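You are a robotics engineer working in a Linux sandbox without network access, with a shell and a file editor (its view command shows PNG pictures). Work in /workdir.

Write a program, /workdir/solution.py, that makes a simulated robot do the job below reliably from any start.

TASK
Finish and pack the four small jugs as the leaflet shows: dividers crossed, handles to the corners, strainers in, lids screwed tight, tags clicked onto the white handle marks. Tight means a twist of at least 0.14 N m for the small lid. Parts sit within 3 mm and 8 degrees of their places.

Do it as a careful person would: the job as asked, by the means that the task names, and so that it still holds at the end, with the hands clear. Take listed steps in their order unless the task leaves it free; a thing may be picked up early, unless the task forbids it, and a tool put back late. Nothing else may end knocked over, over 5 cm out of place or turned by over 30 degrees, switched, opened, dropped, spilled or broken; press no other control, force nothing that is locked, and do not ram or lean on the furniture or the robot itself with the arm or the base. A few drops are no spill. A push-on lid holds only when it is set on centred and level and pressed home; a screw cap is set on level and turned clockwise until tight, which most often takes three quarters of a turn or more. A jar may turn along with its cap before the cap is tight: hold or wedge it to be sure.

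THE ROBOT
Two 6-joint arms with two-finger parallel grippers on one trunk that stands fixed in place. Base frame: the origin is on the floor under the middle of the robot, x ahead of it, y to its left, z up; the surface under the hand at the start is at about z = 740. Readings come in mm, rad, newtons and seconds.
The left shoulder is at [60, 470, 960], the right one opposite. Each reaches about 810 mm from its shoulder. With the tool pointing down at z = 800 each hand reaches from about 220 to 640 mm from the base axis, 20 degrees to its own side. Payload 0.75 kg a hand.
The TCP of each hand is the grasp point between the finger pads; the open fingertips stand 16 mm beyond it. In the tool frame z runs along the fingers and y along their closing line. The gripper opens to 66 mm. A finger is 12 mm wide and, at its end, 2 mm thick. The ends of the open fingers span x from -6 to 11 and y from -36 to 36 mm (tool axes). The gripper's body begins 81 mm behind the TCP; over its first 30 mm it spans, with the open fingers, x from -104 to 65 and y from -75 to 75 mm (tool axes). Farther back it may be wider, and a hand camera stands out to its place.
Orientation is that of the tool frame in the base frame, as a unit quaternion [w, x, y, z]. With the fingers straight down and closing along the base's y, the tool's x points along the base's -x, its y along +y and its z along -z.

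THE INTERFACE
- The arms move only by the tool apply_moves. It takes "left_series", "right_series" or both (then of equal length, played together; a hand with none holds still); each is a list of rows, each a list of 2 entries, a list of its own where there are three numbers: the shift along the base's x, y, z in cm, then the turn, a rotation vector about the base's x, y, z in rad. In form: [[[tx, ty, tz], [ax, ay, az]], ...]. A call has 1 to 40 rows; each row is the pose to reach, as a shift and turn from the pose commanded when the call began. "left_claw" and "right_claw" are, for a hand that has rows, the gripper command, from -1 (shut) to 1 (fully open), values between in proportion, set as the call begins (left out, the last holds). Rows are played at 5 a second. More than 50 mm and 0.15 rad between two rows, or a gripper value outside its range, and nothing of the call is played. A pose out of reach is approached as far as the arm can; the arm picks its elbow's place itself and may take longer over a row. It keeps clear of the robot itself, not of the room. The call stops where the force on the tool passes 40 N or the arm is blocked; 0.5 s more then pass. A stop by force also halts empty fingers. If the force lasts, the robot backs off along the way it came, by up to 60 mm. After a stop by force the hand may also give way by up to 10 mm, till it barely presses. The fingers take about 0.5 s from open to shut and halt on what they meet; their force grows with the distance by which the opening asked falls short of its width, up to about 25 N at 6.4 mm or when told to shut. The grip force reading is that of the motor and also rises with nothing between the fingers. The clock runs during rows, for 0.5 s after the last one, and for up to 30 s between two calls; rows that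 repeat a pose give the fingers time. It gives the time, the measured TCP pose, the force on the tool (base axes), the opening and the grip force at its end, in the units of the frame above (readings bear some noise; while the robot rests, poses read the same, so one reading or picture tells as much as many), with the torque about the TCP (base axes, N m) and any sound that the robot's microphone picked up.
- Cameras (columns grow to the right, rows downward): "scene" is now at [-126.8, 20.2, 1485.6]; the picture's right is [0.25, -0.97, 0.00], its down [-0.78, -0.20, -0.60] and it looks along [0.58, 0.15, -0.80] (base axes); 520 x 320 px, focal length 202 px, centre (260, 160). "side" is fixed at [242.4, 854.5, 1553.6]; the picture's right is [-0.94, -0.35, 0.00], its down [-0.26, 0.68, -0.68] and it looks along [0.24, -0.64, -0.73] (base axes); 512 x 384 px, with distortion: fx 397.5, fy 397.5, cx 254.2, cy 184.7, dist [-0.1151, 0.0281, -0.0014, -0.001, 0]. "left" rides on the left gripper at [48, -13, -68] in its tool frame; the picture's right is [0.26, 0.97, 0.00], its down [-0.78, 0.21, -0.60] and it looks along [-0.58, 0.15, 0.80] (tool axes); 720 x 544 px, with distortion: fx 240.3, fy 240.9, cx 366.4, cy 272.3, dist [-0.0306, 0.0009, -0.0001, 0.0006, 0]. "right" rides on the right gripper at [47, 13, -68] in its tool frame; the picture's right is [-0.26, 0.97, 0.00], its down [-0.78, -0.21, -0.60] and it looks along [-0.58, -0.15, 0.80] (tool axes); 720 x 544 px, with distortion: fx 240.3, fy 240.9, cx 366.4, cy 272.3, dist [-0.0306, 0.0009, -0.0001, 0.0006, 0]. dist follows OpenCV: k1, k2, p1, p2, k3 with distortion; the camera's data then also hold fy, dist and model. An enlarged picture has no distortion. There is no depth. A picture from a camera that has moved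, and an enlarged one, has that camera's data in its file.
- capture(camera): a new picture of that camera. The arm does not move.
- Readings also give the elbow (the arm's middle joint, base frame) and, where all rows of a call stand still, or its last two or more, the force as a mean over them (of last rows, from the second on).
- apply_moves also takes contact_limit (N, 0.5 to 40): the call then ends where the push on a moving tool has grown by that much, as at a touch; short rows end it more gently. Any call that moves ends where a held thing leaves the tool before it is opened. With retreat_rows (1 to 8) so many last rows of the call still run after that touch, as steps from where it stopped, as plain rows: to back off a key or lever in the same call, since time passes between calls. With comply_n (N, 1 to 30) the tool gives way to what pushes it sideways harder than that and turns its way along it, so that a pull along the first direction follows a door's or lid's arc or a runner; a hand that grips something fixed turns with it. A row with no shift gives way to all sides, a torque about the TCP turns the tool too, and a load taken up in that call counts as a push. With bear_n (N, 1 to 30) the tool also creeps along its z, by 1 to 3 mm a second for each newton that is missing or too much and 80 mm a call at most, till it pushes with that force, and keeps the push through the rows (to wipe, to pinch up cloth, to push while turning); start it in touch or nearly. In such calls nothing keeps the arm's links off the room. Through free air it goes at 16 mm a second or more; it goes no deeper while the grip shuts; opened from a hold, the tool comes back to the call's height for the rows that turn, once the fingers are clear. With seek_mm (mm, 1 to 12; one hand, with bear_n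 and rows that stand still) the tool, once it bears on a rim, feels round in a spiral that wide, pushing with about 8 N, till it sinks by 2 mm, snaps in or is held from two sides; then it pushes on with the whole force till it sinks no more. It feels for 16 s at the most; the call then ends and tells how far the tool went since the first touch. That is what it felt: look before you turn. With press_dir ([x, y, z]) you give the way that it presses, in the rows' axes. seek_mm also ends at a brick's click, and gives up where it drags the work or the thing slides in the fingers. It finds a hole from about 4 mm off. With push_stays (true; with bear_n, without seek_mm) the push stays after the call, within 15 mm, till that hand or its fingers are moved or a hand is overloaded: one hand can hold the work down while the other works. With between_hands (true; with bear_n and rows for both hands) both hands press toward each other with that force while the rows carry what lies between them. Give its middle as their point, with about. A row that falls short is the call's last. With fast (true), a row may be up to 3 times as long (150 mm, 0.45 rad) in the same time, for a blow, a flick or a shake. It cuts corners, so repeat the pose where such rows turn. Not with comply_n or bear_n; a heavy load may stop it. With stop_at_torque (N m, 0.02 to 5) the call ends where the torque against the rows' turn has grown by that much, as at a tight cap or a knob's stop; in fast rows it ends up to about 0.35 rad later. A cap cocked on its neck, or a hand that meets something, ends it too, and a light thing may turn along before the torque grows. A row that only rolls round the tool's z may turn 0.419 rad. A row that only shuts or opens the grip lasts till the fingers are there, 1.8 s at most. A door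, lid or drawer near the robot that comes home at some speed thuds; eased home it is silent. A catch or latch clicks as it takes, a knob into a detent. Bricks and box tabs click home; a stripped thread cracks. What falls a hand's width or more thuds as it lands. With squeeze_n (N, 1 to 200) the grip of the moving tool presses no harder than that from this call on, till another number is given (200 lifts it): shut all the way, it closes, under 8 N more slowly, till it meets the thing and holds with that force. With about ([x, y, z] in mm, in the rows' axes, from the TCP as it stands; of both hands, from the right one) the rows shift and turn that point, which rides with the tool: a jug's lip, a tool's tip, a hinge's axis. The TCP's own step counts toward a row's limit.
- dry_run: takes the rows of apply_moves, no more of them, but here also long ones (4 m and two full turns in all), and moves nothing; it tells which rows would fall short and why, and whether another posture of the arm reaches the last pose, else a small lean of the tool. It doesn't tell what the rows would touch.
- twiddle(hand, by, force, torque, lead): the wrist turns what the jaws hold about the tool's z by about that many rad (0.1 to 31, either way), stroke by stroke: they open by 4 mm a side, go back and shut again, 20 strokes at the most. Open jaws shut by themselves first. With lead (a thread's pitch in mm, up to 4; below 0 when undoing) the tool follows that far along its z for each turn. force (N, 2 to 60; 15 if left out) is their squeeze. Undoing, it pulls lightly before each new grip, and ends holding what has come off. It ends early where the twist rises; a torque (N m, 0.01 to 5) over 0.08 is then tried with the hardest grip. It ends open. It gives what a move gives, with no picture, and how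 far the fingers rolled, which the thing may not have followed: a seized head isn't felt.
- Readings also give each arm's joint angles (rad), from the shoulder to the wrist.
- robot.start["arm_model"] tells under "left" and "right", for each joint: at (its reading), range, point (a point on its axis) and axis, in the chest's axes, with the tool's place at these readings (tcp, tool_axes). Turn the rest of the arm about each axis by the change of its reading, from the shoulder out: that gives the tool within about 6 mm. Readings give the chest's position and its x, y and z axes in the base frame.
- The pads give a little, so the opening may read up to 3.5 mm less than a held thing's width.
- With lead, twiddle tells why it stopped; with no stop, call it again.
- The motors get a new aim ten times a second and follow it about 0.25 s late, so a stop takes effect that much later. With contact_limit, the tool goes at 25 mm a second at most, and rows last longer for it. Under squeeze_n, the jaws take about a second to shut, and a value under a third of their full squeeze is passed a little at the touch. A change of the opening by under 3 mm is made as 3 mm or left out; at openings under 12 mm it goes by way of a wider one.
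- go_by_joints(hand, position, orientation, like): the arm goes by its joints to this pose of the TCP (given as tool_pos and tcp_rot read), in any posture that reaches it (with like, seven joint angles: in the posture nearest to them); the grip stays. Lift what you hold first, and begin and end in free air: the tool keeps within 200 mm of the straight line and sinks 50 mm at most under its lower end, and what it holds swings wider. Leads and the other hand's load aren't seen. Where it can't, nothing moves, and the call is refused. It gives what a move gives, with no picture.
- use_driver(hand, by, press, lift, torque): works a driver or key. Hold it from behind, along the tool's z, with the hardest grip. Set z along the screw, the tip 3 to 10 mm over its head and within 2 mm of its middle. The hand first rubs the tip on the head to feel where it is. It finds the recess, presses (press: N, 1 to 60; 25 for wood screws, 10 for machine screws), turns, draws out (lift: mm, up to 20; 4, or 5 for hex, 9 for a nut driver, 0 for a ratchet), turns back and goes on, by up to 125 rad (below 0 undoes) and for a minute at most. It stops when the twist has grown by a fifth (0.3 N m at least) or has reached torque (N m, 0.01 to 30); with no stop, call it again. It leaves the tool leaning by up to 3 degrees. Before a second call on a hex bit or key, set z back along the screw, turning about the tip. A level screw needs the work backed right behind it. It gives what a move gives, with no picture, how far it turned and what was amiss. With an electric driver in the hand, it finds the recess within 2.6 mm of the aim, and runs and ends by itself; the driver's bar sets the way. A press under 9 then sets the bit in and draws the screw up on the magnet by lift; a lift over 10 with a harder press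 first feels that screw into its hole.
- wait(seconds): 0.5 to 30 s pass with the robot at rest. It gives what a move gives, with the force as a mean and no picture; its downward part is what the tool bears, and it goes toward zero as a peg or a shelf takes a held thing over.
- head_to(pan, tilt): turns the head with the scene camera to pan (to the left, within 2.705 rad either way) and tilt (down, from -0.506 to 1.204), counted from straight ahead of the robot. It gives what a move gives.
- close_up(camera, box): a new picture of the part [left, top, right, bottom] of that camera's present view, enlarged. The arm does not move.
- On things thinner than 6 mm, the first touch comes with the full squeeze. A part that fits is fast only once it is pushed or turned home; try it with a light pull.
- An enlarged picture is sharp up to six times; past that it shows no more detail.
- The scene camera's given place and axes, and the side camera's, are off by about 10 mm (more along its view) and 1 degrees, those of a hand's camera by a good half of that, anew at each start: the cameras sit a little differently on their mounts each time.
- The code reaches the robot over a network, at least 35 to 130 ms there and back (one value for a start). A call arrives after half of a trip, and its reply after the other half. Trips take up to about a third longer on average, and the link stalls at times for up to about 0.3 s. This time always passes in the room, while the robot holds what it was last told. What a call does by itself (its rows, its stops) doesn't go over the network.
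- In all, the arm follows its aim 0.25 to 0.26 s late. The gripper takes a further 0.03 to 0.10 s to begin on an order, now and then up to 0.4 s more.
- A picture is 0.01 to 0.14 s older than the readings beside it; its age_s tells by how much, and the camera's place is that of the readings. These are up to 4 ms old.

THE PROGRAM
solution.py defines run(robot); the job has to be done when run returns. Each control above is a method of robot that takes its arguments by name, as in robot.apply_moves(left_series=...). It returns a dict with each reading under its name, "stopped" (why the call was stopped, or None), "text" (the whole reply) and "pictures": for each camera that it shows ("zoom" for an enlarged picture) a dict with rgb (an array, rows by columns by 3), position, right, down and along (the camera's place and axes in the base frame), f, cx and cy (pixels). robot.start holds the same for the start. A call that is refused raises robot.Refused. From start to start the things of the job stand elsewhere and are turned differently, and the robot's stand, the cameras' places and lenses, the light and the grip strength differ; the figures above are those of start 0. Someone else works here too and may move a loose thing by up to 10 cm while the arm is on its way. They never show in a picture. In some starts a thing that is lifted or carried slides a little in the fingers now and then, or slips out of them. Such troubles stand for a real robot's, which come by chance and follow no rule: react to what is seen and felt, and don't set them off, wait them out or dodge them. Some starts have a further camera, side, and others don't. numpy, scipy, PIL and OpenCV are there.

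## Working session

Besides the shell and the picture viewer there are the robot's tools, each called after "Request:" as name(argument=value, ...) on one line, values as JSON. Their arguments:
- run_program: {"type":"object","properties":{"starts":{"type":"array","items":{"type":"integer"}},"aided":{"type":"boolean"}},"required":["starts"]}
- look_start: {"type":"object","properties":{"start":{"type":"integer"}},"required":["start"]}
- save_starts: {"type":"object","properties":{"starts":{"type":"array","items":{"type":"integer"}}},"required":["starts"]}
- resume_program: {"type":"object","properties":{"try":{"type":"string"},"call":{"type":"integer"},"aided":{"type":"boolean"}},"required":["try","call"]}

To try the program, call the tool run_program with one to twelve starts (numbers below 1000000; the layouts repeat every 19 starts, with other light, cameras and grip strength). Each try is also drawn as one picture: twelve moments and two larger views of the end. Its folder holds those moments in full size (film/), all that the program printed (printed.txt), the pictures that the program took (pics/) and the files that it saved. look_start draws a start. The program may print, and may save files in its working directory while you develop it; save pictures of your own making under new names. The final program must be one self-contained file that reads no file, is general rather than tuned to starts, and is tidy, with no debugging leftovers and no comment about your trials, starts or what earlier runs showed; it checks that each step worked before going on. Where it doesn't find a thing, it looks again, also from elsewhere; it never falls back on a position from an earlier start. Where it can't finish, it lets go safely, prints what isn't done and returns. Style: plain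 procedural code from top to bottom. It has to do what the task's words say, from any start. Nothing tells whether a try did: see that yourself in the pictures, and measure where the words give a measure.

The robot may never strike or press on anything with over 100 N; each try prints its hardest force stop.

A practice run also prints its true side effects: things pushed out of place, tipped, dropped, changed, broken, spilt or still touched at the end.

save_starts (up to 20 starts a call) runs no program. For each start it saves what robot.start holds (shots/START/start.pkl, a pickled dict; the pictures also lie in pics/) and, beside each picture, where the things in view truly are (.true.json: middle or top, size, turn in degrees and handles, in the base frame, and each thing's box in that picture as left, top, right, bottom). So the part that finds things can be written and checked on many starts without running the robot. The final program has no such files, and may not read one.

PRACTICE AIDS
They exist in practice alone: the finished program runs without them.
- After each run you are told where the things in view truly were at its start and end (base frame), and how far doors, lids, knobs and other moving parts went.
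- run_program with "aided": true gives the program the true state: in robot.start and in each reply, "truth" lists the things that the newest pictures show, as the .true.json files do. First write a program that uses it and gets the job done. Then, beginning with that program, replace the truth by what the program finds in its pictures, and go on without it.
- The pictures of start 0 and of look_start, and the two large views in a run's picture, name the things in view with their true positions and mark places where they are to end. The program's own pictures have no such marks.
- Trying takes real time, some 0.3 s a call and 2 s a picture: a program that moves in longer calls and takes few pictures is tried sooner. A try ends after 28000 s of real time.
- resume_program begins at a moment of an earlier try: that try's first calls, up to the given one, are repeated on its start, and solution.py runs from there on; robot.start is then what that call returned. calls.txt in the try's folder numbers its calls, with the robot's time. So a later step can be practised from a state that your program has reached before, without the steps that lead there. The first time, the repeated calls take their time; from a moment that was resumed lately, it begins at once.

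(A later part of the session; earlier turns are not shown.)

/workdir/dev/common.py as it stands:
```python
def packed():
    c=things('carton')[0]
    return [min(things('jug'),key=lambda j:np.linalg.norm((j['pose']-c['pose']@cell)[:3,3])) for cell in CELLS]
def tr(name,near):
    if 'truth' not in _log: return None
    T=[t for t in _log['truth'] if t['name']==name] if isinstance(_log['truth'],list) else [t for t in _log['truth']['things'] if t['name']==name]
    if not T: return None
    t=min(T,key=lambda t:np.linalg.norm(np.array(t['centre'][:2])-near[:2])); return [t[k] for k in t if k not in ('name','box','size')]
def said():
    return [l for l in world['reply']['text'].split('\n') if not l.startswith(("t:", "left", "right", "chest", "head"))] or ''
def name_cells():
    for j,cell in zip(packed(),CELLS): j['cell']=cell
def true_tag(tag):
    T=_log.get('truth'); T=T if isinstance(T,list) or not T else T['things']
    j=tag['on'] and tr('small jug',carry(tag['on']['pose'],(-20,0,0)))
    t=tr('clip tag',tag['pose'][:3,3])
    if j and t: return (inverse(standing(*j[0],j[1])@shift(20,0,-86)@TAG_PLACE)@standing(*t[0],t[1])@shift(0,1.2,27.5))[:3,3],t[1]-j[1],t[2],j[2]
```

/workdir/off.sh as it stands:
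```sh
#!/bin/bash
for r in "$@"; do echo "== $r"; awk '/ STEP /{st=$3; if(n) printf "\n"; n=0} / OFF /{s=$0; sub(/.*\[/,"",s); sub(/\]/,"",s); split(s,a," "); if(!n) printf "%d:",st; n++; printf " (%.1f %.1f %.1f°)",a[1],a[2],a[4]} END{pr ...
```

Request:
run_program(starts=[65,66,67,68,69,70,71,72])

```text
start 65: the program ran to its end; ended at 1723 s after 1223 calls; force stops 0; side effects: none; picture: runs/070_start65/film.png
truly, at the start (base frame, mm): display carton middle [460.0, 210.0, 790.0], turned -90.0 degrees; card divider middle [523.0, -109.0, 785.0], turned -89.0 degrees; card divider middle [600.0, -90.0, 785.0], turned -90.0 degrees; small jug middle [354.0, 425.0, 826.0], turned 0.0 degrees; tea strainer middle [398.0, 13.0, 767.0], turned -86.0 degrees; small jug middle [353.0, 601.0, 826.0], turned 32.0 degrees; tea strainer middle [399.0, -70.0, 767.0], turned -83.0 degrees; small jug middle [557.0, 422.0, 826.0], turned 12.0 degrees; tea strainer middle [397.0, -134.0, 767.0], turned -90.0 degrees; small jug middle [611.0, 566.0, 826.0], turned -22.0 degrees; tea strainer middle [407.0, -213.0, 767.0], turned -82.0 degrees; small lid middle [311.0, 36.0, 756.0], turned 38.0 degrees; clip tag middle [460.0, -14.0, 780.0], turned -90.0 degrees; small lid middle [311.0, -52.0, 756.0], turned 32.0 degrees; clip tag middle [460.0, -68.0, 780.0], turned -90.0 degrees; small lid middle [312.0, -141.0, 756.0], turned 43.0 degrees
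truly, at the end (base frame, mm): display carton middle [453.0, 214.0, 790.0], turned -90.0 degrees; card divider middle [453.0, 214.0, 789.0], turned -90.0 degrees; card divider middle [454.0, 214.0, 789.0], turned -1.0 degrees; small jug middle [383.0, 147.0, 830.0], turned 44.0 degrees; tea strainer middle [506.0, 160.0, 876.0], turned -113.0 degrees; small jug middle [523.0, 282.0, 830.0], turned -136.0 degrees; tea strainer middle [508.0, 269.0, 876.0], turned 63.0 degrees; small jug middle [521.0, 146.0, 830.0], turned 135.0 degrees; tea strainer middle [398.0, 160.0, 876.0], turned 43.0 degrees; small jug middle [384.0, 283.0, 830.0], turned -48.0 degrees; tea strainer middle [399.0, 269.0, 876.0], turned 33.0 degrees; small lid middle [513.0, 273.0, 920.0], turned -135.0 degrees; clip tag middle [360.0, 125.0, 889.0], turned 43.0 degrees; small lid middle [512.0, 155.0, 920.0], turned 134.0 degrees; clip tag middle [363.0, 307.0, 889.0], turned -48.0 degrees; small lid middle [393.0, 156.0, 920.0], turned 44.0 degrees
done 1714

start 66: the program ran to its end; ended at 1844 s after 1294 calls; force stops 0; side effects: none; picture: runs/070_start66/film.png
truly, at the start (base frame, mm): display carton middle [459.0, 212.0, 790.0], turned -91.0 degrees; card divider middle [522.0, -109.0, 785.0], turned -88.0 degrees; card divider middle [633.0, -56.0, 785.0], turned -85.0 degrees; small jug middle [349.0, 410.0, 826.0], turned 2.0 degrees; tea strainer middle [398.0, 6.0, 767.0], turned -82.0 degrees; small jug middle [366.0, 543.0, 826.0], turned -18.0 degrees; tea strainer middle [404.0, -70.0, 767.0], turned -84.0 degrees; small jug middle [583.0, 444.0, 826.0], turned 5.0 degrees; tea strainer middle [403.0, -144.0, 767.0], turned -90.0 degrees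; small jug middle [620.0, 605.0, 826.0], turned 7.0 degrees; tea strainer middle [410.0, -261.0, 767.0], turned -51.0 degrees; small lid middle [311.0, 36.0, 756.0], turned 38.0 degrees; clip tag middle [460.0, -14.0, 780.0], turned -90.0 degrees; small lid middle [311.0, -52.0, 756.0], turned 32.0 degrees; clip tag middle [460.0, -68.0, 780.0], turned -90.0 degrees; small lid middle [312.0, -141.0, 756.0], turned 43.0 degrees
truly, at the end (base frame, mm): display carton middle [448.0, 227.0, 790.0], turned -92.0 degrees; card divider middle [449.0, 228.0, 789.0], turned -92.0 degrees; card divider middle [449.0, 228.0, 789.0], turned -2.0 degrees; small jug middle [518.0, 293.0, 830.0], turned -136.0 degrees; tea strainer middle [501.0, 171.0, 876.0], turned -40.0 degrees; small jug middle [515.0, 156.0, 830.0], turned 133.0 degrees; tea strainer middle [503.0, 278.0, 876.0], turned -132.0 degrees; small jug middle [378.0, 162.0, 830.0], turned 45.0 degrees; tea strainer middle [392.0, 176.0, 876.0], turned 14.0 degrees; small jug middle [383.0, 299.0, 830.0], turned -48.0 degrees; tea strainer middle [397.0, 283.0, 876.0], turned 50.0 degrees; small lid middle [508.0, 284.0, 920.0], turned -137.0 degrees; clip tag middle [362.0, 322.0, 889.0], turned -48.0 degrees; small lid middle [506.0, 166.0, 920.0], turned 133.0 degrees; small lid middle [387.0, 171.0, 920.0], turned 45.0 degrees; clip tag middle [541.0, 315.0, 889.0], turned -140.0 degrees
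done 1836

start 67: the program ran to its end; ended at 1641 s after 1163 calls; force stops 0; side effects: none; picture: runs/070_start67/film.png
truly, at the start (base frame, mm): 
truly, at the end (base frame, mm): display carton middle [459.0, 238.0, 790.0], turned -86.0 degrees; card divider middle [459.0, 239.0, 789.0], turned 94.0 degrees; card divider middle [459.0, 240.0, 789.0], turned 4.0 degrees; small jug middle [396.0, 165.0, 830.0], turned 50.0 degrees; tea strainer middle [515.0, 190.0, 876.0], turned -144.0 degrees; small jug middle [524.0, 311.0, 830.0], turned -131.0 degrees; tea strainer middle [510.0, 295.0, 876.0], turned -167.0 degrees; small jug middle [530.0, 175.0, 830.0], turned 138.0 degrees; tea strainer middle [409.0, 182.0, 876.0], turned 57.0 degrees; small jug middle [388.0, 302.0, 830.0], turned -45.0 degrees; tea strainer middle [403.0, 287.0, 876.0], turned 100.0 degrees; small lid middle [521.0, 184.0, 920.0], turned 138.0 degrees; clip tag middle [545.0, 335.0, 889.0], turned -130.0 degrees; small lid middle [516.0, 301.0, 920.0], turned -131.0 degrees; clip tag middle [365.0, 324.0, 889.0], turned -45.0 degrees; small lid middle [404.0, 175.0, 920.0], turned 51.0 degrees
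done 1633

start 68: the program ran to its end; ended at 1855 s after 1324 calls; force stops 0; side effects: none; picture: runs/070_start68/film.png
truly, at the start (base frame, mm): 
truly, at the end (base frame, mm): display carton middle [441.0, 257.0, 790.0], turned -90.0 degrees; card divider middle [441.0, 257.0, 789.0], turned -89.0 degrees; card divider middle [440.0, 257.0, 789.0], turned 0.0 degrees; small jug middle [372.0, 324.0, 830.0], turned -44.0 degrees; tea strainer middle [493.0, 204.0, 876.0], turned 167.0 degrees; small jug middle [509.0, 325.0, 830.0], turned -137.0 degrees; tea strainer middle [494.0, 310.0, 876.0], turned -137.0 degrees; small jug middle [373.0, 188.0, 830.0], turned 45.0 degrees; tea strainer middle [389.0, 203.0, 876.0], turned 172.0 degrees; small jug middle [508.0, 190.0, 830.0], turned 136.0 degrees; tea strainer middle [386.0, 310.0, 876.0], turned -17.0 degrees; small lid middle [499.0, 199.0, 920.0], turned 135.0 degrees; clip tag middle [351.0, 166.0, 889.0], turned 44.0 degrees; small lid middle [499.0, 316.0, 920.0], turned -136.0 degrees; clip tag middle [532.0, 347.0, 889.0], turned -137.0 degrees; small lid middle [383.0, 198.0, 920.0], turned 45.0 degrees
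done 1847

start 69: the program ran to its end; ended at 1665 s after 1168 calls; force stops 0; side effects: none; picture: runs/070_start69/film.png
truly, at the start (base frame, mm): 
truly, at the end (base frame, mm): display carton middle [462.0, 233.0, 790.0], turned -88.0 degrees; card divider middle [462.0, 233.0, 789.0], turned -89.0 degrees; card divider middle [463.0, 234.0, 789.0], turned 2.0 degrees; small jug middle [529.0, 303.0, 830.0], turned -135.0 degrees; tea strainer middle [516.0, 181.0, 876.0], turned -133.0 degrees; small jug middle [533.0, 167.0, 830.0], turned 137.0 degrees; tea strainer middle [513.0, 288.0, 876.0], turned -163.0 degrees; small jug middle [396.0, 162.0, 830.0], turned 47.0 degrees; tea strainer middle [409.0, 177.0, 876.0], turned -76.0 degrees; small jug middle [394.0, 300.0, 830.0], turned -44.0 degrees; tea strainer middle [408.0, 287.0, 876.0], turned -111.0 degrees; small lid middle [519.0, 293.0, 920.0], turned -135.0 degrees; clip tag middle [374.0, 139.0, 889.0], turned 46.0 degrees; small lid middle [523.0, 176.0, 920.0], turned 136.0 degrees; clip tag middle [371.0, 322.0, 889.0], turned -43.0 degrees; small lid middle [405.0, 172.0, 920.0], turned 48.0 degrees
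done 1657

start 70: the program ran to its end; ended at 1638 s after 1121 calls; force stops 0; side effects: none; picture: runs/070_start70/film.png
truly, at the start (base frame, mm): 
truly, at the end (base frame, mm): display carton middle [450.0, 216.0, 790.0], turned -92.0 degrees; card divider middle [450.0, 217.0, 789.0], turned -92.0 degrees; card divider middle [451.0, 218.0, 789.0], turned -3.0 degrees; small jug middle [385.0, 287.0, 830.0], turned -46.0 degrees; tea strainer middle [503.0, 161.0, 876.0], turned -133.0 degrees; small jug middle [515.0, 145.0, 830.0], turned 131.0 degrees; tea strainer middle [504.0, 268.0, 876.0], turned -134.0 degrees; small jug middle [380.0, 150.0, 830.0], turned 43.0 degrees; tea strainer middle [395.0, 164.0, 876.0], turned 44.0 degrees; small jug middle [520.0, 282.0, 830.0], turned -137.0 degrees; tea strainer middle [399.0, 273.0, 876.0], turned 14.0 degrees; small lid middle [511.0, 273.0, 920.0], turned -136.0 degrees; clip tag middle [543.0, 304.0, 889.0], turned -136.0 degrees; small lid middle [507.0, 155.0, 920.0], turned 130.0 degrees; clip tag middle [363.0, 310.0, 889.0], turned -48.0 degrees; small lid middle [390.0, 159.0, 920.0], turned 43.0 degrees
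done 1629

start 71: the program ran to its end; ended at 1799 s after 1268 calls; force stops 0; side effects: none; picture: runs/070_start71/film.png
truly, at the start (base frame, mm): display carton middle [490.0, 212.0, 790.0], turned -90.0 degrees; card divider middle [525.0, -102.0, 785.0], turned -88.0 degrees; card divider middle [611.0, -70.0, 785.0], turned -86.0 degrees; small jug middle [339.0, 416.0, 826.0], turned -10.0 degrees; tea strainer middle [409.0, 23.0, 767.0], turned -84.0 degrees; small jug middle [359.0, 550.0, 826.0], turned -7.0 degrees; tea strainer middle [402.0, -53.0, 767.0], turned -87.0 degrees; small jug middle [526.0, 414.0, 826.0], turned 10.0 degrees; tea strainer middle [396.0, -124.0, 767.0], turned -86.0 degrees; small jug middle [518.0, 598.0, 826.0], turned 6.0 degrees; tea strainer middle [412.0, -211.0, 767.0], turned -94.0 degrees; small lid middle [311.0, 36.0, 756.0], turned 38.0 degrees; clip tag middle [460.0, -14.0, 780.0], turned -90.0 degrees; small lid middle [311.0, -52.0, 756.0], turned 32.0 degrees; clip tag middle [460.0, -68.0, 780.0], turned -90.0 degrees; small lid middle [312.0, -141.0, 756.0], turned 43.0 degrees
truly, at the end (base frame, mm): display carton middle [450.0, 234.0, 790.0], turned -90.0 degrees; card divider middle [450.0, 234.0, 789.0], turned 90.0 degrees; card divider middle [450.0, 234.0, 789.0], turned 0.0 degrees; small jug middle [382.0, 302.0, 830.0], turned -46.0 degrees; tea strainer middle [502.0, 179.0, 876.0], turned -127.0 degrees; small jug middle [518.0, 303.0, 830.0], turned -135.0 degrees; tea strainer middle [504.0, 288.0, 876.0], turned 51.0 degrees; small jug middle [518.0, 166.0, 830.0], turned 135.0 degrees; tea strainer middle [395.0, 181.0, 876.0], turned -118.0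 degrees; small jug middle [382.0, 166.0, 830.0], turned 45.0 degrees; tea strainer middle [396.0, 289.0, 876.0], turned -2.0 degrees; small lid middle [509.0, 294.0, 920.0], turned -133.0 degrees; clip tag middle [360.0, 144.0, 889.0], turned 44.0 degrees; small lid middle [508.0, 175.0, 920.0], turned 135.0 degrees; clip tag middle [359.0, 325.0, 889.0], turned -47.0 degrees; small lid middle [391.0, 175.0, 920.0], turned 46.0 degrees
done 1791

start 72: the program ran to its end; ended at 1888 s after 1272 calls; force stops 0; side effects: none; picture: runs/070_start72/film.png
truly, at the start (base frame, mm): display carton middle [460.0, 210.0, 790.0], turned -90.0 degrees; card divider middle [520.0, -98.0, 785.0], turned -91.0 degrees; card divider middle [597.0, -102.0, 785.0], turned -89.0 degrees; small jug middle [351.0, 426.0, 826.0], turned -8.0 degrees; tea strainer middle [404.0, 22.0, 767.0], turned -98.0 degrees; small jug middle [367.0, 608.0, 826.0], turned 15.0 degrees; tea strainer middle [403.0, -64.0, 767.0], turned -95.0 degrees; small jug middle [618.0, 423.0, 826.0], turned -18.0 degrees; tea strainer middle [397.0, -134.0, 767.0], turned -90.0 degrees; small jug middle [571.0, 616.0, 826.0], turned -32.0 degrees; tea strainer middle [405.0, -207.0, 767.0], turned -100.0 degrees; small lid middle [311.0, 36.0, 756.0], turned 38.0 degrees; clip tag middle [460.0, -14.0, 780.0], turned -90.0 degrees; small lid middle [311.0, -52.0, 756.0], turned 32.0 degrees; clip tag middle [460.0, -68.0, 780.0], turned -90.0 degrees; small lid middle [312.0, -141.0, 756.0], turned 43.0 degrees
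truly, at the end (base frame, mm): display carton middle [456.0, 216.0, 790.0], turned -90.0 degrees; card divider middle [457.0, 216.0, 789.0], turned -91.0 degrees; card divider middle [457.0, 217.0, 789.0], turned 0.0 degrees; small jug middle [386.0, 147.0, 830.0], turned 44.0 degrees; tea strainer middle [509.0, 161.0, 876.0], turned -22.0 degrees; small jug middle [525.0, 285.0, 830.0], turned -136.0 degrees; tea strainer middle [509.0, 271.0, 876.0], turned -160.0 degrees; small jug middle [389.0, 283.0, 830.0], turned -46.0 degrees; tea strainer middle [402.0, 160.0, 876.0], turned 45.0 degrees; small jug middle [524.0, 148.0, 830.0], turned 135.0 degrees; tea strainer middle [404.0, 268.0, 876.0], turned 124.0 degrees; small lid middle [515.0, 276.0, 920.0], turned -135.0 degrees; clip tag middle [367.0, 306.0, 889.0], turned -46.0 degrees; small lid middle [515.0, 157.0, 920.0], turned 135.0 degrees; clip tag middle [547.0, 307.0, 889.0], turned -136.0 degrees; small lid middle [396.0, 156.0, 920.0], turned 45.0 degrees
done 1878
```

```bash
cd /workdir; R="070_start65 070_start66 070_start67 070_start68 070_start69 070_start70 070_start71 070_start72"; ./off.sh $R | cut -c1-520; for r in $R; do echo $r snaps $(grep -c "heard: snap" runs/$r/log.txt) pushes $(grep -c NEARER runs/$r/log.txt) troubles $(grep -c TROUBLE runs/$r/log.txt) swing $(grep SWING runs/$r/log.txt | awk '{print $3}') sounds $(grep -o "heard: [a-z ,]*" runs/$r/log.txt | sort | uniq -c | tr '\n' ' '); done; ls runs/070_start65 | grep -v "^v[0-9]\|^cp_" 
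```

```text
== 070_start65
2: (1.8 1.9 0.7°) (-0.1 0.6 -0.1°)|3: (0.8 -1.3 -0.4°)|5: (-1.7 -1.2 -0.2°) (-0.2 -0.4 -0.1°)|6: (-0.2 1.6 0.2°)|7: (-0.4 -0.5 0.1°)|8: (-0.2 0.4 0.5°)|13: (3.3 -1.0 -5.6°) (0.0 0.6 -0.3°)|14: (1.3 -1.0 -4.9°)|15: (0.1 1.1 -1.7°)|16: (-0.8 -1.4 -3.4°)|21: (-0.3 1.6 -1.2°) (0.7 -0.1 -0.3°)|22: (3.3 0.1 -4.7°) (1.1 -4.8 -1.9°) (-0.3 1.1 -0.4°)|23: (0.6 0.5 -1.3°)|24: (-0.7 -1.2 -2.6°)|
== 070_start66
2: (0.9 -0.9 -0.4°)|3: (0.5 0.5 0.0°)|5: (-0.0 1.8 -0.2°)|6: (2.3 -0.3 -0.2°) (1.7 -1.6 -0.0°) (1.9 -2.2 -0.2°) (2.0 -0.5 0.3°)|7: (-1.3 0.5 0.1°)|8: (-0.1 -1.0 1.0°)|13: (0.9 -2.0 -5.0°)|14: (-0.2 1.4 -0.8°)|15: (2.2 2.9 -2.0°) (-1.1 1.8 0.1°)|16: (-0.5 -1.9 -3.8°)|21: (1.9 -1.8 -5.6°) (1.2 1.8 -0.1°) (-0.3 0.4 -0.0°)|22: (1.4 3.3 0.8°) (1.2 -2.2 0.5°) (1.5 -0.9 0.7°)|23: (-0.6 1.3 1.3°)|24: (0.9 -1.4 -4.2°) (-0.8 -0.1 -0.3°)|
== 070_start67
2: (-0.3 0.4 -0.3°)|3: (0.3 1.1 0.1°)|5: (2.7 -0.7 -0.5°) (2.0 -0.8 -0.1°)|6: (0.7 -1.2 -0.3°)|7: (1.5 -0.2 0.1°)|8: (0.5 1.1 0.2°)|13: (5.6 -5.0 -11.5°) (0.2 -0.2 -0.1°)|14: (1.1 -3.7 -6.0°) (0.4 -1.3 -0.1°)|15: (1.6 2.7 -0.9°) (-0.7 0.4 0.0°)|16: (-0.8 -0.9 -3.4°)|21: (1.0 0.4 -1.1°)|22: (0.4 -1.7 -0.2°) (-0.9 0.6 0.1°)|23: (0.4 0.4 0.8°)|24: (0.8 -0.4 -3.2°)|
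== 070_start68
2: (1.7 0.9 0.4°)|3: (-0.1 0.2 -0.4°)|5: (0.1 0.2 -0.1°)|6: (-0.2 0.5 -0.0°)|7: (0.5 -0.2 0.4°)|8: (1.4 1.3 0.3°)|13: (2.5 -2.6 -7.2°) (2.3 -1.0 0.4°) (1.8 -0.9 0.3°)|14: (1.5 -1.0 -6.0°) (-1.2 0.5 -0.8°)|15: (2.0 1.4 -0.9°) (0.9 -2.3 0.2°) (1.5 -2.8 0.1°) (0.7 -1.3 0.0°)|16: (1.8 -4.4 -8.5°) (0.6 1.5 -0.0°)|21: (1.5 -1.1 -0.7°) (1.4 -0.2 0.2°)|22: (0.0 0.1 -2.5°)|23: (0.1 -1.5 0.7°) (0.8 -0.7 -0.1°)|24: (2.7 3.1 -2.5°) (0.4 0.2 0.4°)|
== 070_start69
2: (1.1 -0.6 -0.3°)|3: (0.3 0.1 -0.1°)|5: (-0.3 0.3 -0.4°)|6: (-0.1 0.7 -0.1°)|7: (0.9 0.4 -0.1°)|8: (-0.3 -0.3 0.1°)|13: (3.8 -2.5 -8.3°) (-2.0 -0.2 -0.2°)|14: (2.4 -1.6 -6.4°) (-0.3 0.5 -0.4°)|15: (1.6 2.5 -0.5°) (0.3 -0.4 -0.1°)|16: (1.8 -5.5 -9.9°) (0.7 0.6 0.1°)|21: (-1.1 1.0 -0.5°) (0.3 0.0 -0.1°)|22: (-0.2 -0.1 -1.8°)|23: (-0.7 -0.2 0.5°)|24: (1.8 1.3 -0.3°) (0.1 1.2 -1.1°)|
== 070_start70
2: (-0.5 0.7 -0.3°)|3: (0.9 0.9 0.4°)|5: (0.3 -0.7 0.3°)|6: (0.1 -0.9 0.1°)|7: (0.7 0.7 0.2°)|8: (0.0 0.5 0.2°)|13: (-0.9 -0.5 -2.7°)|14: (3.0 -2.5 -6.0°) (-0.3 -0.4 -0.1°)|15: (2.2 2.2 -0.8°) (1.2 0.6 0.0°)|16: (1.8 -3.7 -8.4°) (-1.0 1.1 -0.1°)|21: (-0.6 -0.1 -2.8°)|22: (-0.3 -0.1 0.5°)|23: (2.1 1.0 -0.1°) (2.5 10.7 4.2°) (0.8 -0.4 -0.2°)|24: (-0.7 1.2 1.0°)|
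== 070_start71
2: (-1.1 -0.4 -0.1°)|3: (0.8 -0.4 0.2°)|5: (0.5 -0.0 0.4°)|6: (0.8 -1.5 0.0°)|7: (0.2 0.3 -0.2°)|8: (0.5 -0.3 -0.0°)|13: (1.9 -1.8 -5.6°) (0.2 2.7 0.2°) (-2.9 1.4 0.6°) (0.0 -0.0 0.3°)|14: (2.1 -2.5 -4.7°) (1.6 -1.0 0.1°)|15: (2.0 2.0 -1.6°) (0.2 -0.0 0.1°)|16: (1.0 -1.7 -5.6°)|21: (1.0 1.3 -1.2°) (0.9 0.6 0.2°)|22: (2.3 -0.8 0.2°) (0.5 -2.2 -1.4°) (0.2 -0.5 0.3°)|23: (1.0 0.2 -0.0°)|24: (2.5 -1.3 -5.3°) (-0.0 -0.5 -0.4°)|
== 070_start72
2: (1.3 0.5 -0.3°)|3: (1.6 0.9 0.0°)|5: (0.9 -0.5 -0.2°)|6: (0.5 -0.9 -0.1°)|7: (-0.2 0.3 0.1°)|8: (0.1 0.6 -0.2°)|13: (2.0 -4.0 -8.2°) (0.6 -0.1 -0.6°)|14: (2.4 -2.2 -6.0°) (-0.4 -0.2 -0.3°)|15: (2.4 2.0 -2.3°) (0.1 0.8 -0.4°)|16: (-0.9 -1.3 -3.7°)|21: (2.1 0.4 -0.3°) (0.5 -0.1 -0.1°)|22: (-1.0 -0.8 0.2°)|23: (-2.6 1.4 0.7°) (-1.4 -0.2 -0.1°)|24: (0.2 -0.8 -4.5°) (1.2 -0.4 -0.4°)|
070_start65 snaps 4 pushes 4 troubles 0 swing 1.22 sounds 4 heard: snap
070_start66 snaps 4 pushes 4 troubles 0 swing 0.97 sounds 4 heard: snap
070_start67 snaps 4 pushes 4 troubles 0 swing 1.22 sounds 4 heard: snap
070_start68 snaps 4 pushes 6 troubles 0 swing 1.11 sounds 4 heard: snap
070_start69 snaps 4 pushes 4 troubles 0 swing 1.26 sounds 4 heard: snap
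070_start70 snaps 4 pushes 4 troubles 0 swing 1.04 sounds 4 heard: snap
070_start71 snaps 4 pushes 4 troubles 0 swing 1.05 sounds 4 heard: snap
070_start72 snaps 4 pushes 6 troubles 0 swing 1.20 sounds 4 heard: snap
calls.txt
film
film.png
log.txt
pics
printed.txt
solution.py
```

View /workdir/runs/070_start68/film.png

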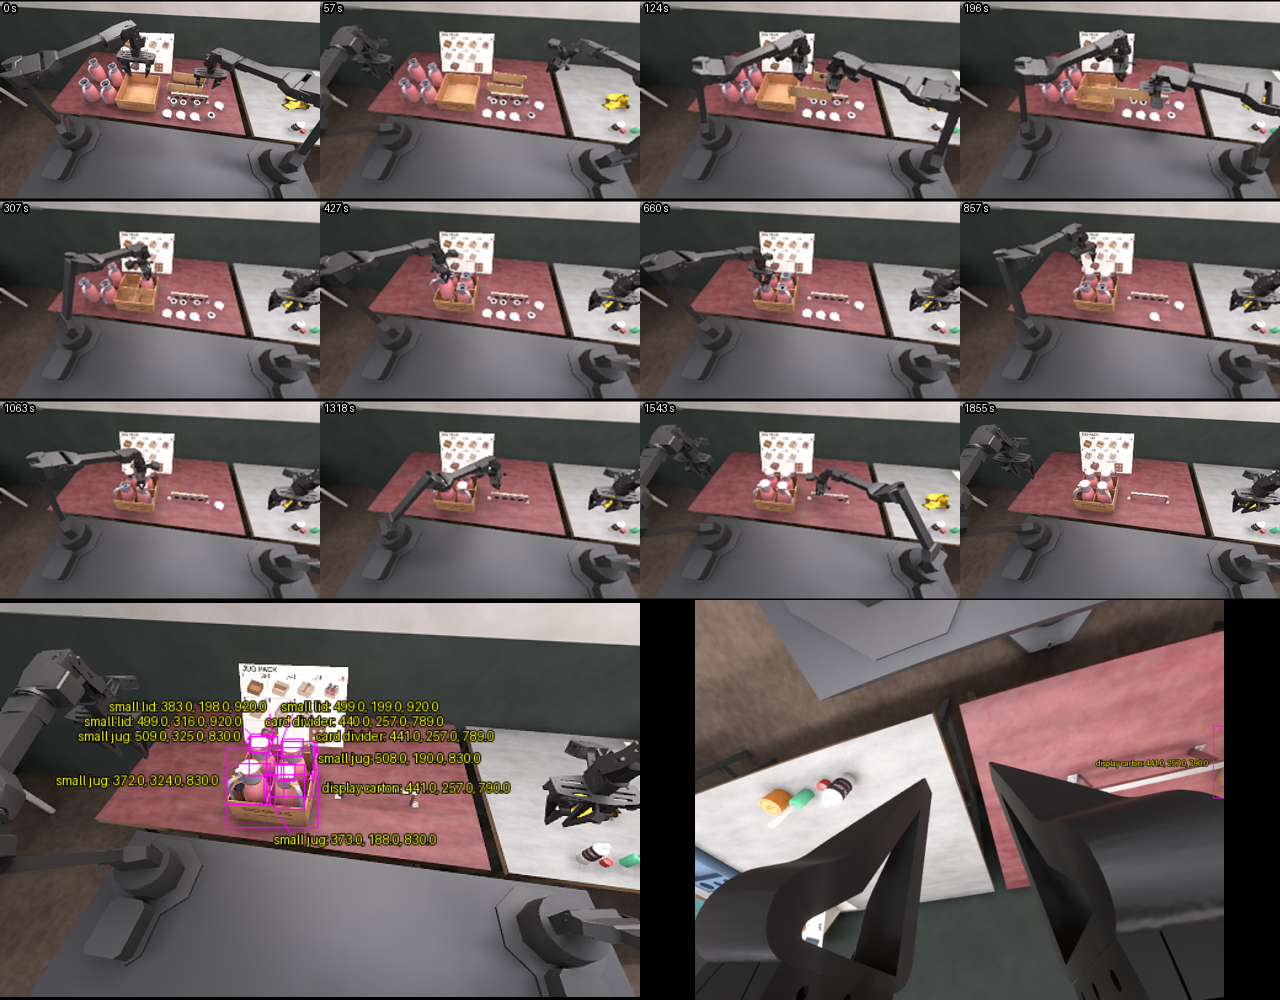

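```bash
cd /workdir; wc -l src/*; cat mk.py; cat src/10_arm*
```

```text
   375 src/10_arm.py
   149 src/20_camera.py
   267 src/30_edges.py
   170 src/40_shapes.py
    68 src/45_find.py
    53 src/50_calibrate.py
   122 src/55_space.py
   177 src/58_locate.py
   195 src/60_grasp.py
    92 src/65_relay.py
   114 src/68_carton.py
   110 src/70_dividers.py
    33 src/72_jugs.py
    43 src/74_strainers.py
   130 src/76_lids.py
    94 src/78_tags.py
   113 src/90_job.py
  2305 total
#!/usr/bin/env python
"""mk.py main.py [checkpoint.pkl] : dev build;  mk.py final : final build"""
import sys,glob,base64,pickle,re
src=''.join(open(f).read() for f in sorted(glob.glob('src/*.py')))
if sys.argv[1]=='final':
    out=''.join(l for l in src.splitlines(True) if not l.rstrip().endswith('# DBG'))
else:
    out=src+open('dev/dbg.py').read()+open('dev/common.py').read()
    extra=[a for a in sys.argv[2:] if '=' in a]; sys.argv=[a for a in sys.argv if '=' not in a]
    if len(sys.argv)>2:
        b=open(sys.argv[2],'rb').read(); out+='_RESUME=%r\n'%base64.b64encode(b).decode(); print('resume at call',pickle.loads(b)['call'])
    out+=open(sys.argv[1]).read()+''.join(e+'\n' for e in extra)
compile(out,'solution.py','exec'); open('solution.py','w').write(out); print(len(out.splitlines()),'lines')
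"""Packs four small jugs into their display carton as the leaflet shows.

Lengths are in mm, poses are 4 x 4 matrices in the base frame, and angles are in
degrees except for joint angles, which are in rad.
"""
import itertools

import cv2
import numpy as np
from scipy.spatial import ConvexHull, cKDTree
from scipy.spatial.transform import Rotation

TABLE = 740.0
HANDS = ("left", "right")
UP = np.array([0.0, 0.0, 1.0])

# Everything that is known at present: the robot, its last reply, the arms and the things.
world = {}


class Trouble(Exception):
    """A step did not work."""


# ---------------------------------------------------------------- poses

def shift(x=0.0, y=0.0, z=0.0):
    pose = np.eye(4)
    pose[:3, 3] = x, y, z
    return pose


def turn(axis, degrees):
    """A turn about the axis "x", "y" or "z"."""
    i, j = {"x": (1, 2), "y": (2, 0), "z": (0, 1)}[axis]
    c, s = np.cos(np.radians(degrees)), np.sin(np.radians(degrees))
    pose = np.eye(4)
    pose[i, i], pose[i, j], pose[j, i], pose[j, j] = c, -s, s, c
    return pose


def twist(six):
    """The pose of a shift (mm) and a rotation vector (degrees)."""
    pose = shift(*six[:3])
    pose[:3, :3] = cv2.Rodrigues(np.radians(np.asarray(six[3:], float)))[0]
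    return pose


def untwist(pose):
    return np.r_[pose[:3, 3], np.degrees(Rotation.from_matrix(pose[:3, :3]).as_rotvec())]


def inverse(pose):
    back = np.eye(4)
    back[:3, :3] = pose[:3, :3].T
    back[:3, 3] = -pose[:3, :3].T @ pose[:3, 3]
    return back


def carry(pose, points):
    return np.asarray(points, float) @ pose[:3, :3].T + pose[:3, 3]


def nudged(pose, six):
    """The pose shifted and turned about its own origin, along the base's axes."""
    out = pose.copy()
    out[:3, :3] = twist(six)[:3, :3] @ pose[:3, :3]
    out[:3, 3] += six[:3]
    return out


def between(start, end):
    """The nudge that takes one pose to another."""
    angle = Rotation.from_matrix(end[:3, :3] @ start[:3, :3].T).as_rotvec()
    return np.r_[end[:3, 3] - start[:3, 3], np.degrees(angle)]


def standing(x, y, z, yaw):
    return shift(x, y, z) @ turn("z", yaw)


def yaw_of(pose):
    return np.degrees(np.arctan2(pose[1, 0], pose[0, 0]))


def tilt_of(pose):
    return np.degrees(np.arccos(min(1.0, abs(pose[2, 2]))))


def wrapped(degrees, period=360.0):
    return (degrees + period / 2) % period - period / 2


def unit(vectors):
    return vectors / np.sqrt(np.einsum("...i,...i", vectors, vectors) + 1e-18)[..., None]


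def pointing(point, yaw, lean=0.0, toward=0.0):
    """A tool pose: fingers down, turned by yaw, then leaning toward a compass heading."""
    return (shift(*point) @ turn("z", toward) @ turn("y", -lean) @ turn("z", yaw - toward)
            @ turn("y", 180))


# ---------------------------------------------------------------- kinematics

UPPER_ARM = np.array([59.6, 0.0, 300.0])
FOREARM, HAND_LENGTH = 300.0, 199.7
JOINT_SIGNS = {"left": np.array([-1, 1, 1, -1, 1, -1]), "right": np.ones(6)}
CAMERA_SEAT = {"left": (47.55, -12.55, -67.5), "right": (47.55, 12.55, -67.5)}
JOINT_LOW = np.radians([-170, -100, 27, -100, 12, -170])
JOINT_HIGH = np.radians([170, 67, 170, 100, 122, 170])


def chain(hand, joints):
    """A point on each joint's axis, the axes, and the tool's pose."""
    links = (None, None, UPPER_ARM, (0, 0, FOREARM), None, None)
    frame = shift(*world[hand]["shoulder"])
    points, axes = [], []
    for axis, link, angle in zip("zyyzyz", links, np.degrees(joints)):
        if link is not None:
            frame = frame @ shift(*link)
        frame = frame @ turn(axis, angle)
        points.append(frame[:3, 3])
        axes.append(frame[:3, "xyz".index(axis)])
    return np.array(points), np.array(axes), frame @ shift(z=HAND_LENGTH)


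def jacobian(hand, joints, point):
    """Shift of a point that rides on the tool, and the tool's turn (rad), for each joint."""
    points, axes, _ = chain(hand, joints)
    return np.r_[np.cross(axes, point - points).T, axes.T]


def joints_for(hand, pose):
    """The joint angles of a tool pose; out of reach, the arm is stretched toward it."""
    wrist = pose[:3, 3] - HAND_LENGTH * pose[:3, 2] - world[hand]["shoulder"]
    upper, crank = np.linalg.norm(UPPER_ARM), np.arctan2(UPPER_ARM[0], UPPER_ARM[2])
    cosine = (wrist @ wrist - upper ** 2 - FOREARM ** 2) / (2 * upper * FOREARM)
    bend = np.arccos(np.clip(cosine, -1, 1))
    heading = np.arctan2(wrist[1], wrist[0])
    lift = (np.arctan2(np.hypot(*wrist[:2]), wrist[2])
            - np.arctan2(FOREARM * np.sin(bend), upper + FOREARM * np.cos(bend)))
    rest = (turn("z", np.degrees(heading)) @ turn("y", np.degrees(lift + bend))).T @ pose
    return np.array([heading, lift - crank, bend + crank, np.arctan2(rest[1, 2], rest[0, 2]),
                     np.arccos(np.clip(rest[2, 2], -1, 1)), np.arctan2(rest[2, 1], -rest[2, 0])])


def leeway(hand, pose):
    """How far (degrees) the tightest joint is from its limit; below zero, out of reach."""
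    joints = joints_for(hand, pose)
    return np.degrees(min((joints - JOINT_LOW).min(), (JOINT_HIGH - joints).min()))


def bearing(hand, point):
    away = np.asarray(point[:2]) - world[hand]["shoulder"][:2]
    return np.degrees(np.arctan2(away[1], away[0]))


def read_pose(hand):
    reply = world["reply"]
    pose = shift(*reply[hand + "_tool_pos"])
    pose[:3, :3] = Rotation.from_quat(np.roll(reply[hand + "_tcp_rot"], -1)).as_matrix()
    return pose


def read_joints(hand):
    """The joint readings, blended with the finer reading of the tool's place."""
    joints = np.array(world["reply"][hand + "_joint angles"])[[0, 1, 3, 4, 5, 6]] * JOINT_SIGNS[hand]
    pose = chain(hand, joints)[2]
    miss = between(pose, read_pose(hand))
    weight = np.array([4, 4, 4, 800, 800, 800])
    slope = jacobian(hand, joints, pose[:3, 3]) * weight[:, None]
    pull = slope.T @ (np.r_[miss[:3], np.radians(miss[3:])] * weight)
    return joints + np.linalg.solve(slope.T @ slope + 1e6 * np.eye(6), pull)


def joints_now(hand):
    return read_joints(hand) + world[hand]["zero"]


def tool(hand):
    """Where the tool truly is."""
    return chain(hand, joints_now(hand))[2]


def gap(hand):
    return world["reply"][hand + "_finger_gap"]


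def force(hand):
    return np.array(world["reply"][hand + "_ft_force"])


def set_up(robot):
    world.clear()
    world.update(robot=robot, reply=robot.start, things=[], lost=[], snapped=False)
    for hand in HANDS:
        shoulder = np.add(robot.start["arm_model"][hand]["point"][1], robot.start["chest position"])
        arm = world[hand] = {"shoulder": np.round(shoulder), "zero": np.zeros(6), "bias": np.zeros(6),
                             "way": np.zeros(6), "held": None, "aim": read_pose(hand)}
        camera = given_pose(robot.start["pictures"][hand])
        arm["mount"] = inverse(tool(hand)) @ camera
        arm["mount"][:3, 3] = CAMERA_SEAT[hand]
        arm["given mount"], arm["lens"] = arm["mount"], lens_of(robot.start["pictures"][hand])
        arm["given offset"] = shift(*(carry(tool(hand), CAMERA_SEAT[hand]) - camera[:3, 3]))


# ---------------------------------------------------------------- motion

LIFT = shift(z=7.5)             # the motors aim this far above the commanded pose


def friction(hand, joints):
    """The middle and half width (rad) of the band in which each joint rests off its command."""
    points, axes, pose = chain(hand, joints)
    out = np.cross(axes[1], UP)
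    masses = 0.83 * points[2] + 0.57 * points[3] + 0.6 * carry(pose, (-15, 0, -90))
    load = 9.81e-3 * (masses - 2.0 * points[1]) @ out
    middle = np.radians([0, 0.18 * load - 0.23, 0.7, 0, -0.4, 0]) + world[hand]["bias"]
    return middle, np.radians([0.09, 0.05 + 0.11 * abs(load), 0.35, 0.1, 0.1, 0.05])


def command(hand, joints, way):
    """The commanded pose that brings the joints to these angles; way: where in its band each one is."""
    middle, half = friction(hand, joints)
    return inverse(LIFT) @ chain(hand, joints - world[hand]["zero"] - middle + half * way)[2]


def learn(hand, moved):
    """Sets the friction bands to what the readings show; moved: each joint's last move."""
    arm = world[hand]
    middle, half = friction(hand, joints_now(hand))
    lag = read_joints(hand) - joints_for(hand, LIFT @ arm["aim"])
    arm["way"] = np.where(np.abs(moved) > np.radians(0.12), np.sign(moved), np.clip((middle - lag) / half, -1, 1))
    arm["bias"] += lag - middle + half * arm["way"]


def play(hand, aims, **options):
    """Sends commanded poses to the robot as rows; gives the reason if the arm did not get there."""
    arm = world[hand]
    rows = []
    for aim in aims:
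        step = between(arm["aim"], aim)
        rows.append([list(step[:3] / 10), list(np.radians(step[3:]))])
    if "claw" in options:
        options[hand + "_claw"] = options.pop("claw")
    world["reply"] = world["robot"].apply_moves(**{hand + "_series": rows}, **options)
    arm["aim"] = aims[-1]
    world["snapped"] = world["snapped"] or "snap" in world["reply"]["text"]
    if arm["held"]:
        relocate(arm["held"], tool(hand) @ arm["held"]["grasp"])
    trace("play", hand, len(rows), options)  # DBG
    stopped, lag = world["reply"]["stopped"], between(arm["aim"], read_pose(hand))
    if not stopped and (np.linalg.norm(lag[:3]) > 45 or np.linalg.norm(lag[3:]) > 10):
        stopped = "it fell short"
    if stopped:
        arm["aim"] = read_pose(hand)
        arm["way"], arm["bias"] = np.zeros(6), np.zeros(6)
    return stopped


def drive(hand, aims, **options):
    """Plays commanded poses in calls of allowed rows; gives the reason if it was stopped."""
    last, rows = world[hand]["aim"], []
    for aim in aims:
        step = between(last, aim)
        count = int(max(np.linalg.norm(step[:3]) / 48, np.linalg.norm(step[3:]) / 8.3)) + 1
        rows += [nudged(last, step * k / count) for k in range(1, count + 1)]
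        last = aim
    for _ in range(len(rows)):
        far = [np.linalg.norm(between(world[hand]["aim"], row)[3:]) > 160 for row in rows[:40]]
        count = far.index(True) if any(far) else len(far)
        stopped = play(hand, rows[:count], **options)
        rows = rows[count:]
        if stopped or not rows:
            return stopped


def follow(hand, poses, **options):
    """Takes the tool through free air along poses, with commands that make up for weight and friction."""
    last, way, aims = joints_now(hand), world[hand]["way"], []
    run = np.zeros(6)
    for pose in poses:
        joints = joints_for(hand, pose)
        if joints[2] < np.radians(18):
            raise Trouble("a place is out of the %s hand's reach" % hand)
        run = np.where((joints - last) * run >= 0, run, 0) + joints - last
        way = np.clip(way + (joints - last) / np.radians(0.25), -1, 1)
        aims.append(command(hand, joints, way))
        last = joints
    stopped = drive(hand, aims + aims[-1:], **options)
    if stopped:
        raise Trouble("the %s arm was stopped: %s" % (hand, stopped))
    learn(hand, run * (np.abs(run) > np.radians(0.7)))


def line(start, end, step=25.0):
    """Tool poses along the straight way between two poses."""
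    way = between(start, end)
    count = int(max(np.linalg.norm(way[:3]) / step, np.linalg.norm(way[3:]) / min(7, step / 2))) + 1
    return [nudged(start, way * k / count) for k in range(1, count + 1)]


def arc(hand, start, end):
    """Tool poses between two poses: the wrist goes straight, and the tool turns about the vertical."""
    joints = np.degrees(joints_for(hand, end) - joints_for(hand, start))
    whole = end[:3, :3] @ start[:3, :3].T
    yaw = np.degrees(np.arctan2(whole[1, 0] - whole[0, 1], whole[0, 0] + whole[1, 1]))
    yaw = joints[0] - joints[5] + wrapped(yaw - joints[0] + joints[5])
    lean = between(start, turn("z", -yaw) @ end)[3:]
    first, last = (carry(pose, (0, 0, -HAND_LENGTH)) for pose in (start, end))
    count = int(max(np.linalg.norm(last - first) / 30, (abs(yaw) + np.linalg.norm(lean)) / 7)) + 1
    poses = []
    for share in np.linspace(0, 1, count + 1)[1:]:
        pose = turn("z", share * yaw) @ nudged(start, np.r_[0, 0, 0, share * lean])
        pose[:3, 3] = first + share * (last - first) + HAND_LENGTH * pose[:3, 2]
        poses.append(pose)
    return poses


def go(hand, pose, step=25.0, **options):
    follow(hand, line(tool(hand), pose, step), **options)


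def servo(hand, pose, point=(0, 0, 0), level=5.0):
    """One fine step toward a pose.

    The wrist stands in for small reversals of the shoulder and elbow, if the level is then off by no more than so many mm.
    """
    arm, joints = world[hand], joints_now(hand)
    change = exact = joints_for(hand, pose) - joints
    if np.abs(change).max() > np.radians(40) or np.linalg.norm((pose - tool(hand))[:3, 3]) > 80:
        raise Trouble("the %s hand is not where it has to be" % hand)
    slope = jacobian(hand, joints, carry(pose, point)) * np.array([1, 1, 0.25, 50, 50, 50])[:, None]
    free, wanted = np.ones(6, bool), slope @ change
    for _ in range(2):
        free &= ~((change * arm["way"] < 0) & (np.abs(change) < np.radians([0, 0.7, 0.9, 0, 0, 0])))
        change = np.zeros(6)
        change[free] = np.linalg.lstsq(slope[:, free], wanted, rcond=None)[0]
    if abs(slope[2] @ (change - exact)) > 0.25 * level:
        change = exact
    change *= np.abs(change) > np.radians(0.02)
    way = np.where(change * arm["way"] < 0.4 * np.abs(change), 0.4 * np.sign(change), arm["way"])
    aim = command(hand, joints + change, way)
    stopped = drive(hand, line(arm["aim"], aim, 8) + [aim])
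    if stopped:
        raise Trouble("the %s arm was stopped: %s" % (hand, stopped))
    if np.linalg.norm(force(hand)) > 32:
        arm["way"], arm["bias"] = np.zeros(6), np.zeros(6)
        drive(hand, [command(hand, joints_now(hand), arm["way"])])
        raise Trouble("the %s hand presses on something" % hand)
    went = joints_now(hand) - joints
    learn(hand, went * (went * change >= 0))
    miss = between(tool(hand) @ shift(*point), pose @ shift(*point))  # DBG
    trace("servo", "miss", miss, "asked", np.degrees(change), "got", np.degrees(joints_now(hand) - joints), "way", arm["way"])  # DBG


def settle(hand, pose, within=0.7, point=(0, 0, 0), tries=8, level=4.0):
    """Corrects the arm till a point of the tool is within so many mm, sideways and in level, of where the pose has it."""
    for _ in range(tries):
        now = tool(hand) @ shift(*point)
        miss = between(now, pose @ shift(*point))
        if np.hypot(*miss[:2]) < within and abs(miss[2]) < level and np.linalg.norm(miss[3:]) < 1.5:
            return True
        if force(hand)[2] > 12:
            break
        share = 0.7 if np.hypot(*miss[:2]) < 2.5 else 0.9
        servo(hand, nudged(now, share * miss) @ shift(*-np.array(point)), point, 0.9 * level)
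    return False


def grip(hand, opening, **options):
    """Sets the fingers to an opening (mm) while the arm holds still."""
    play(hand, [world[hand]["aim"]] * 4, claw=np.clip(opening / 33 - 1, -1, 1), **options)
    return gap(hand)
```

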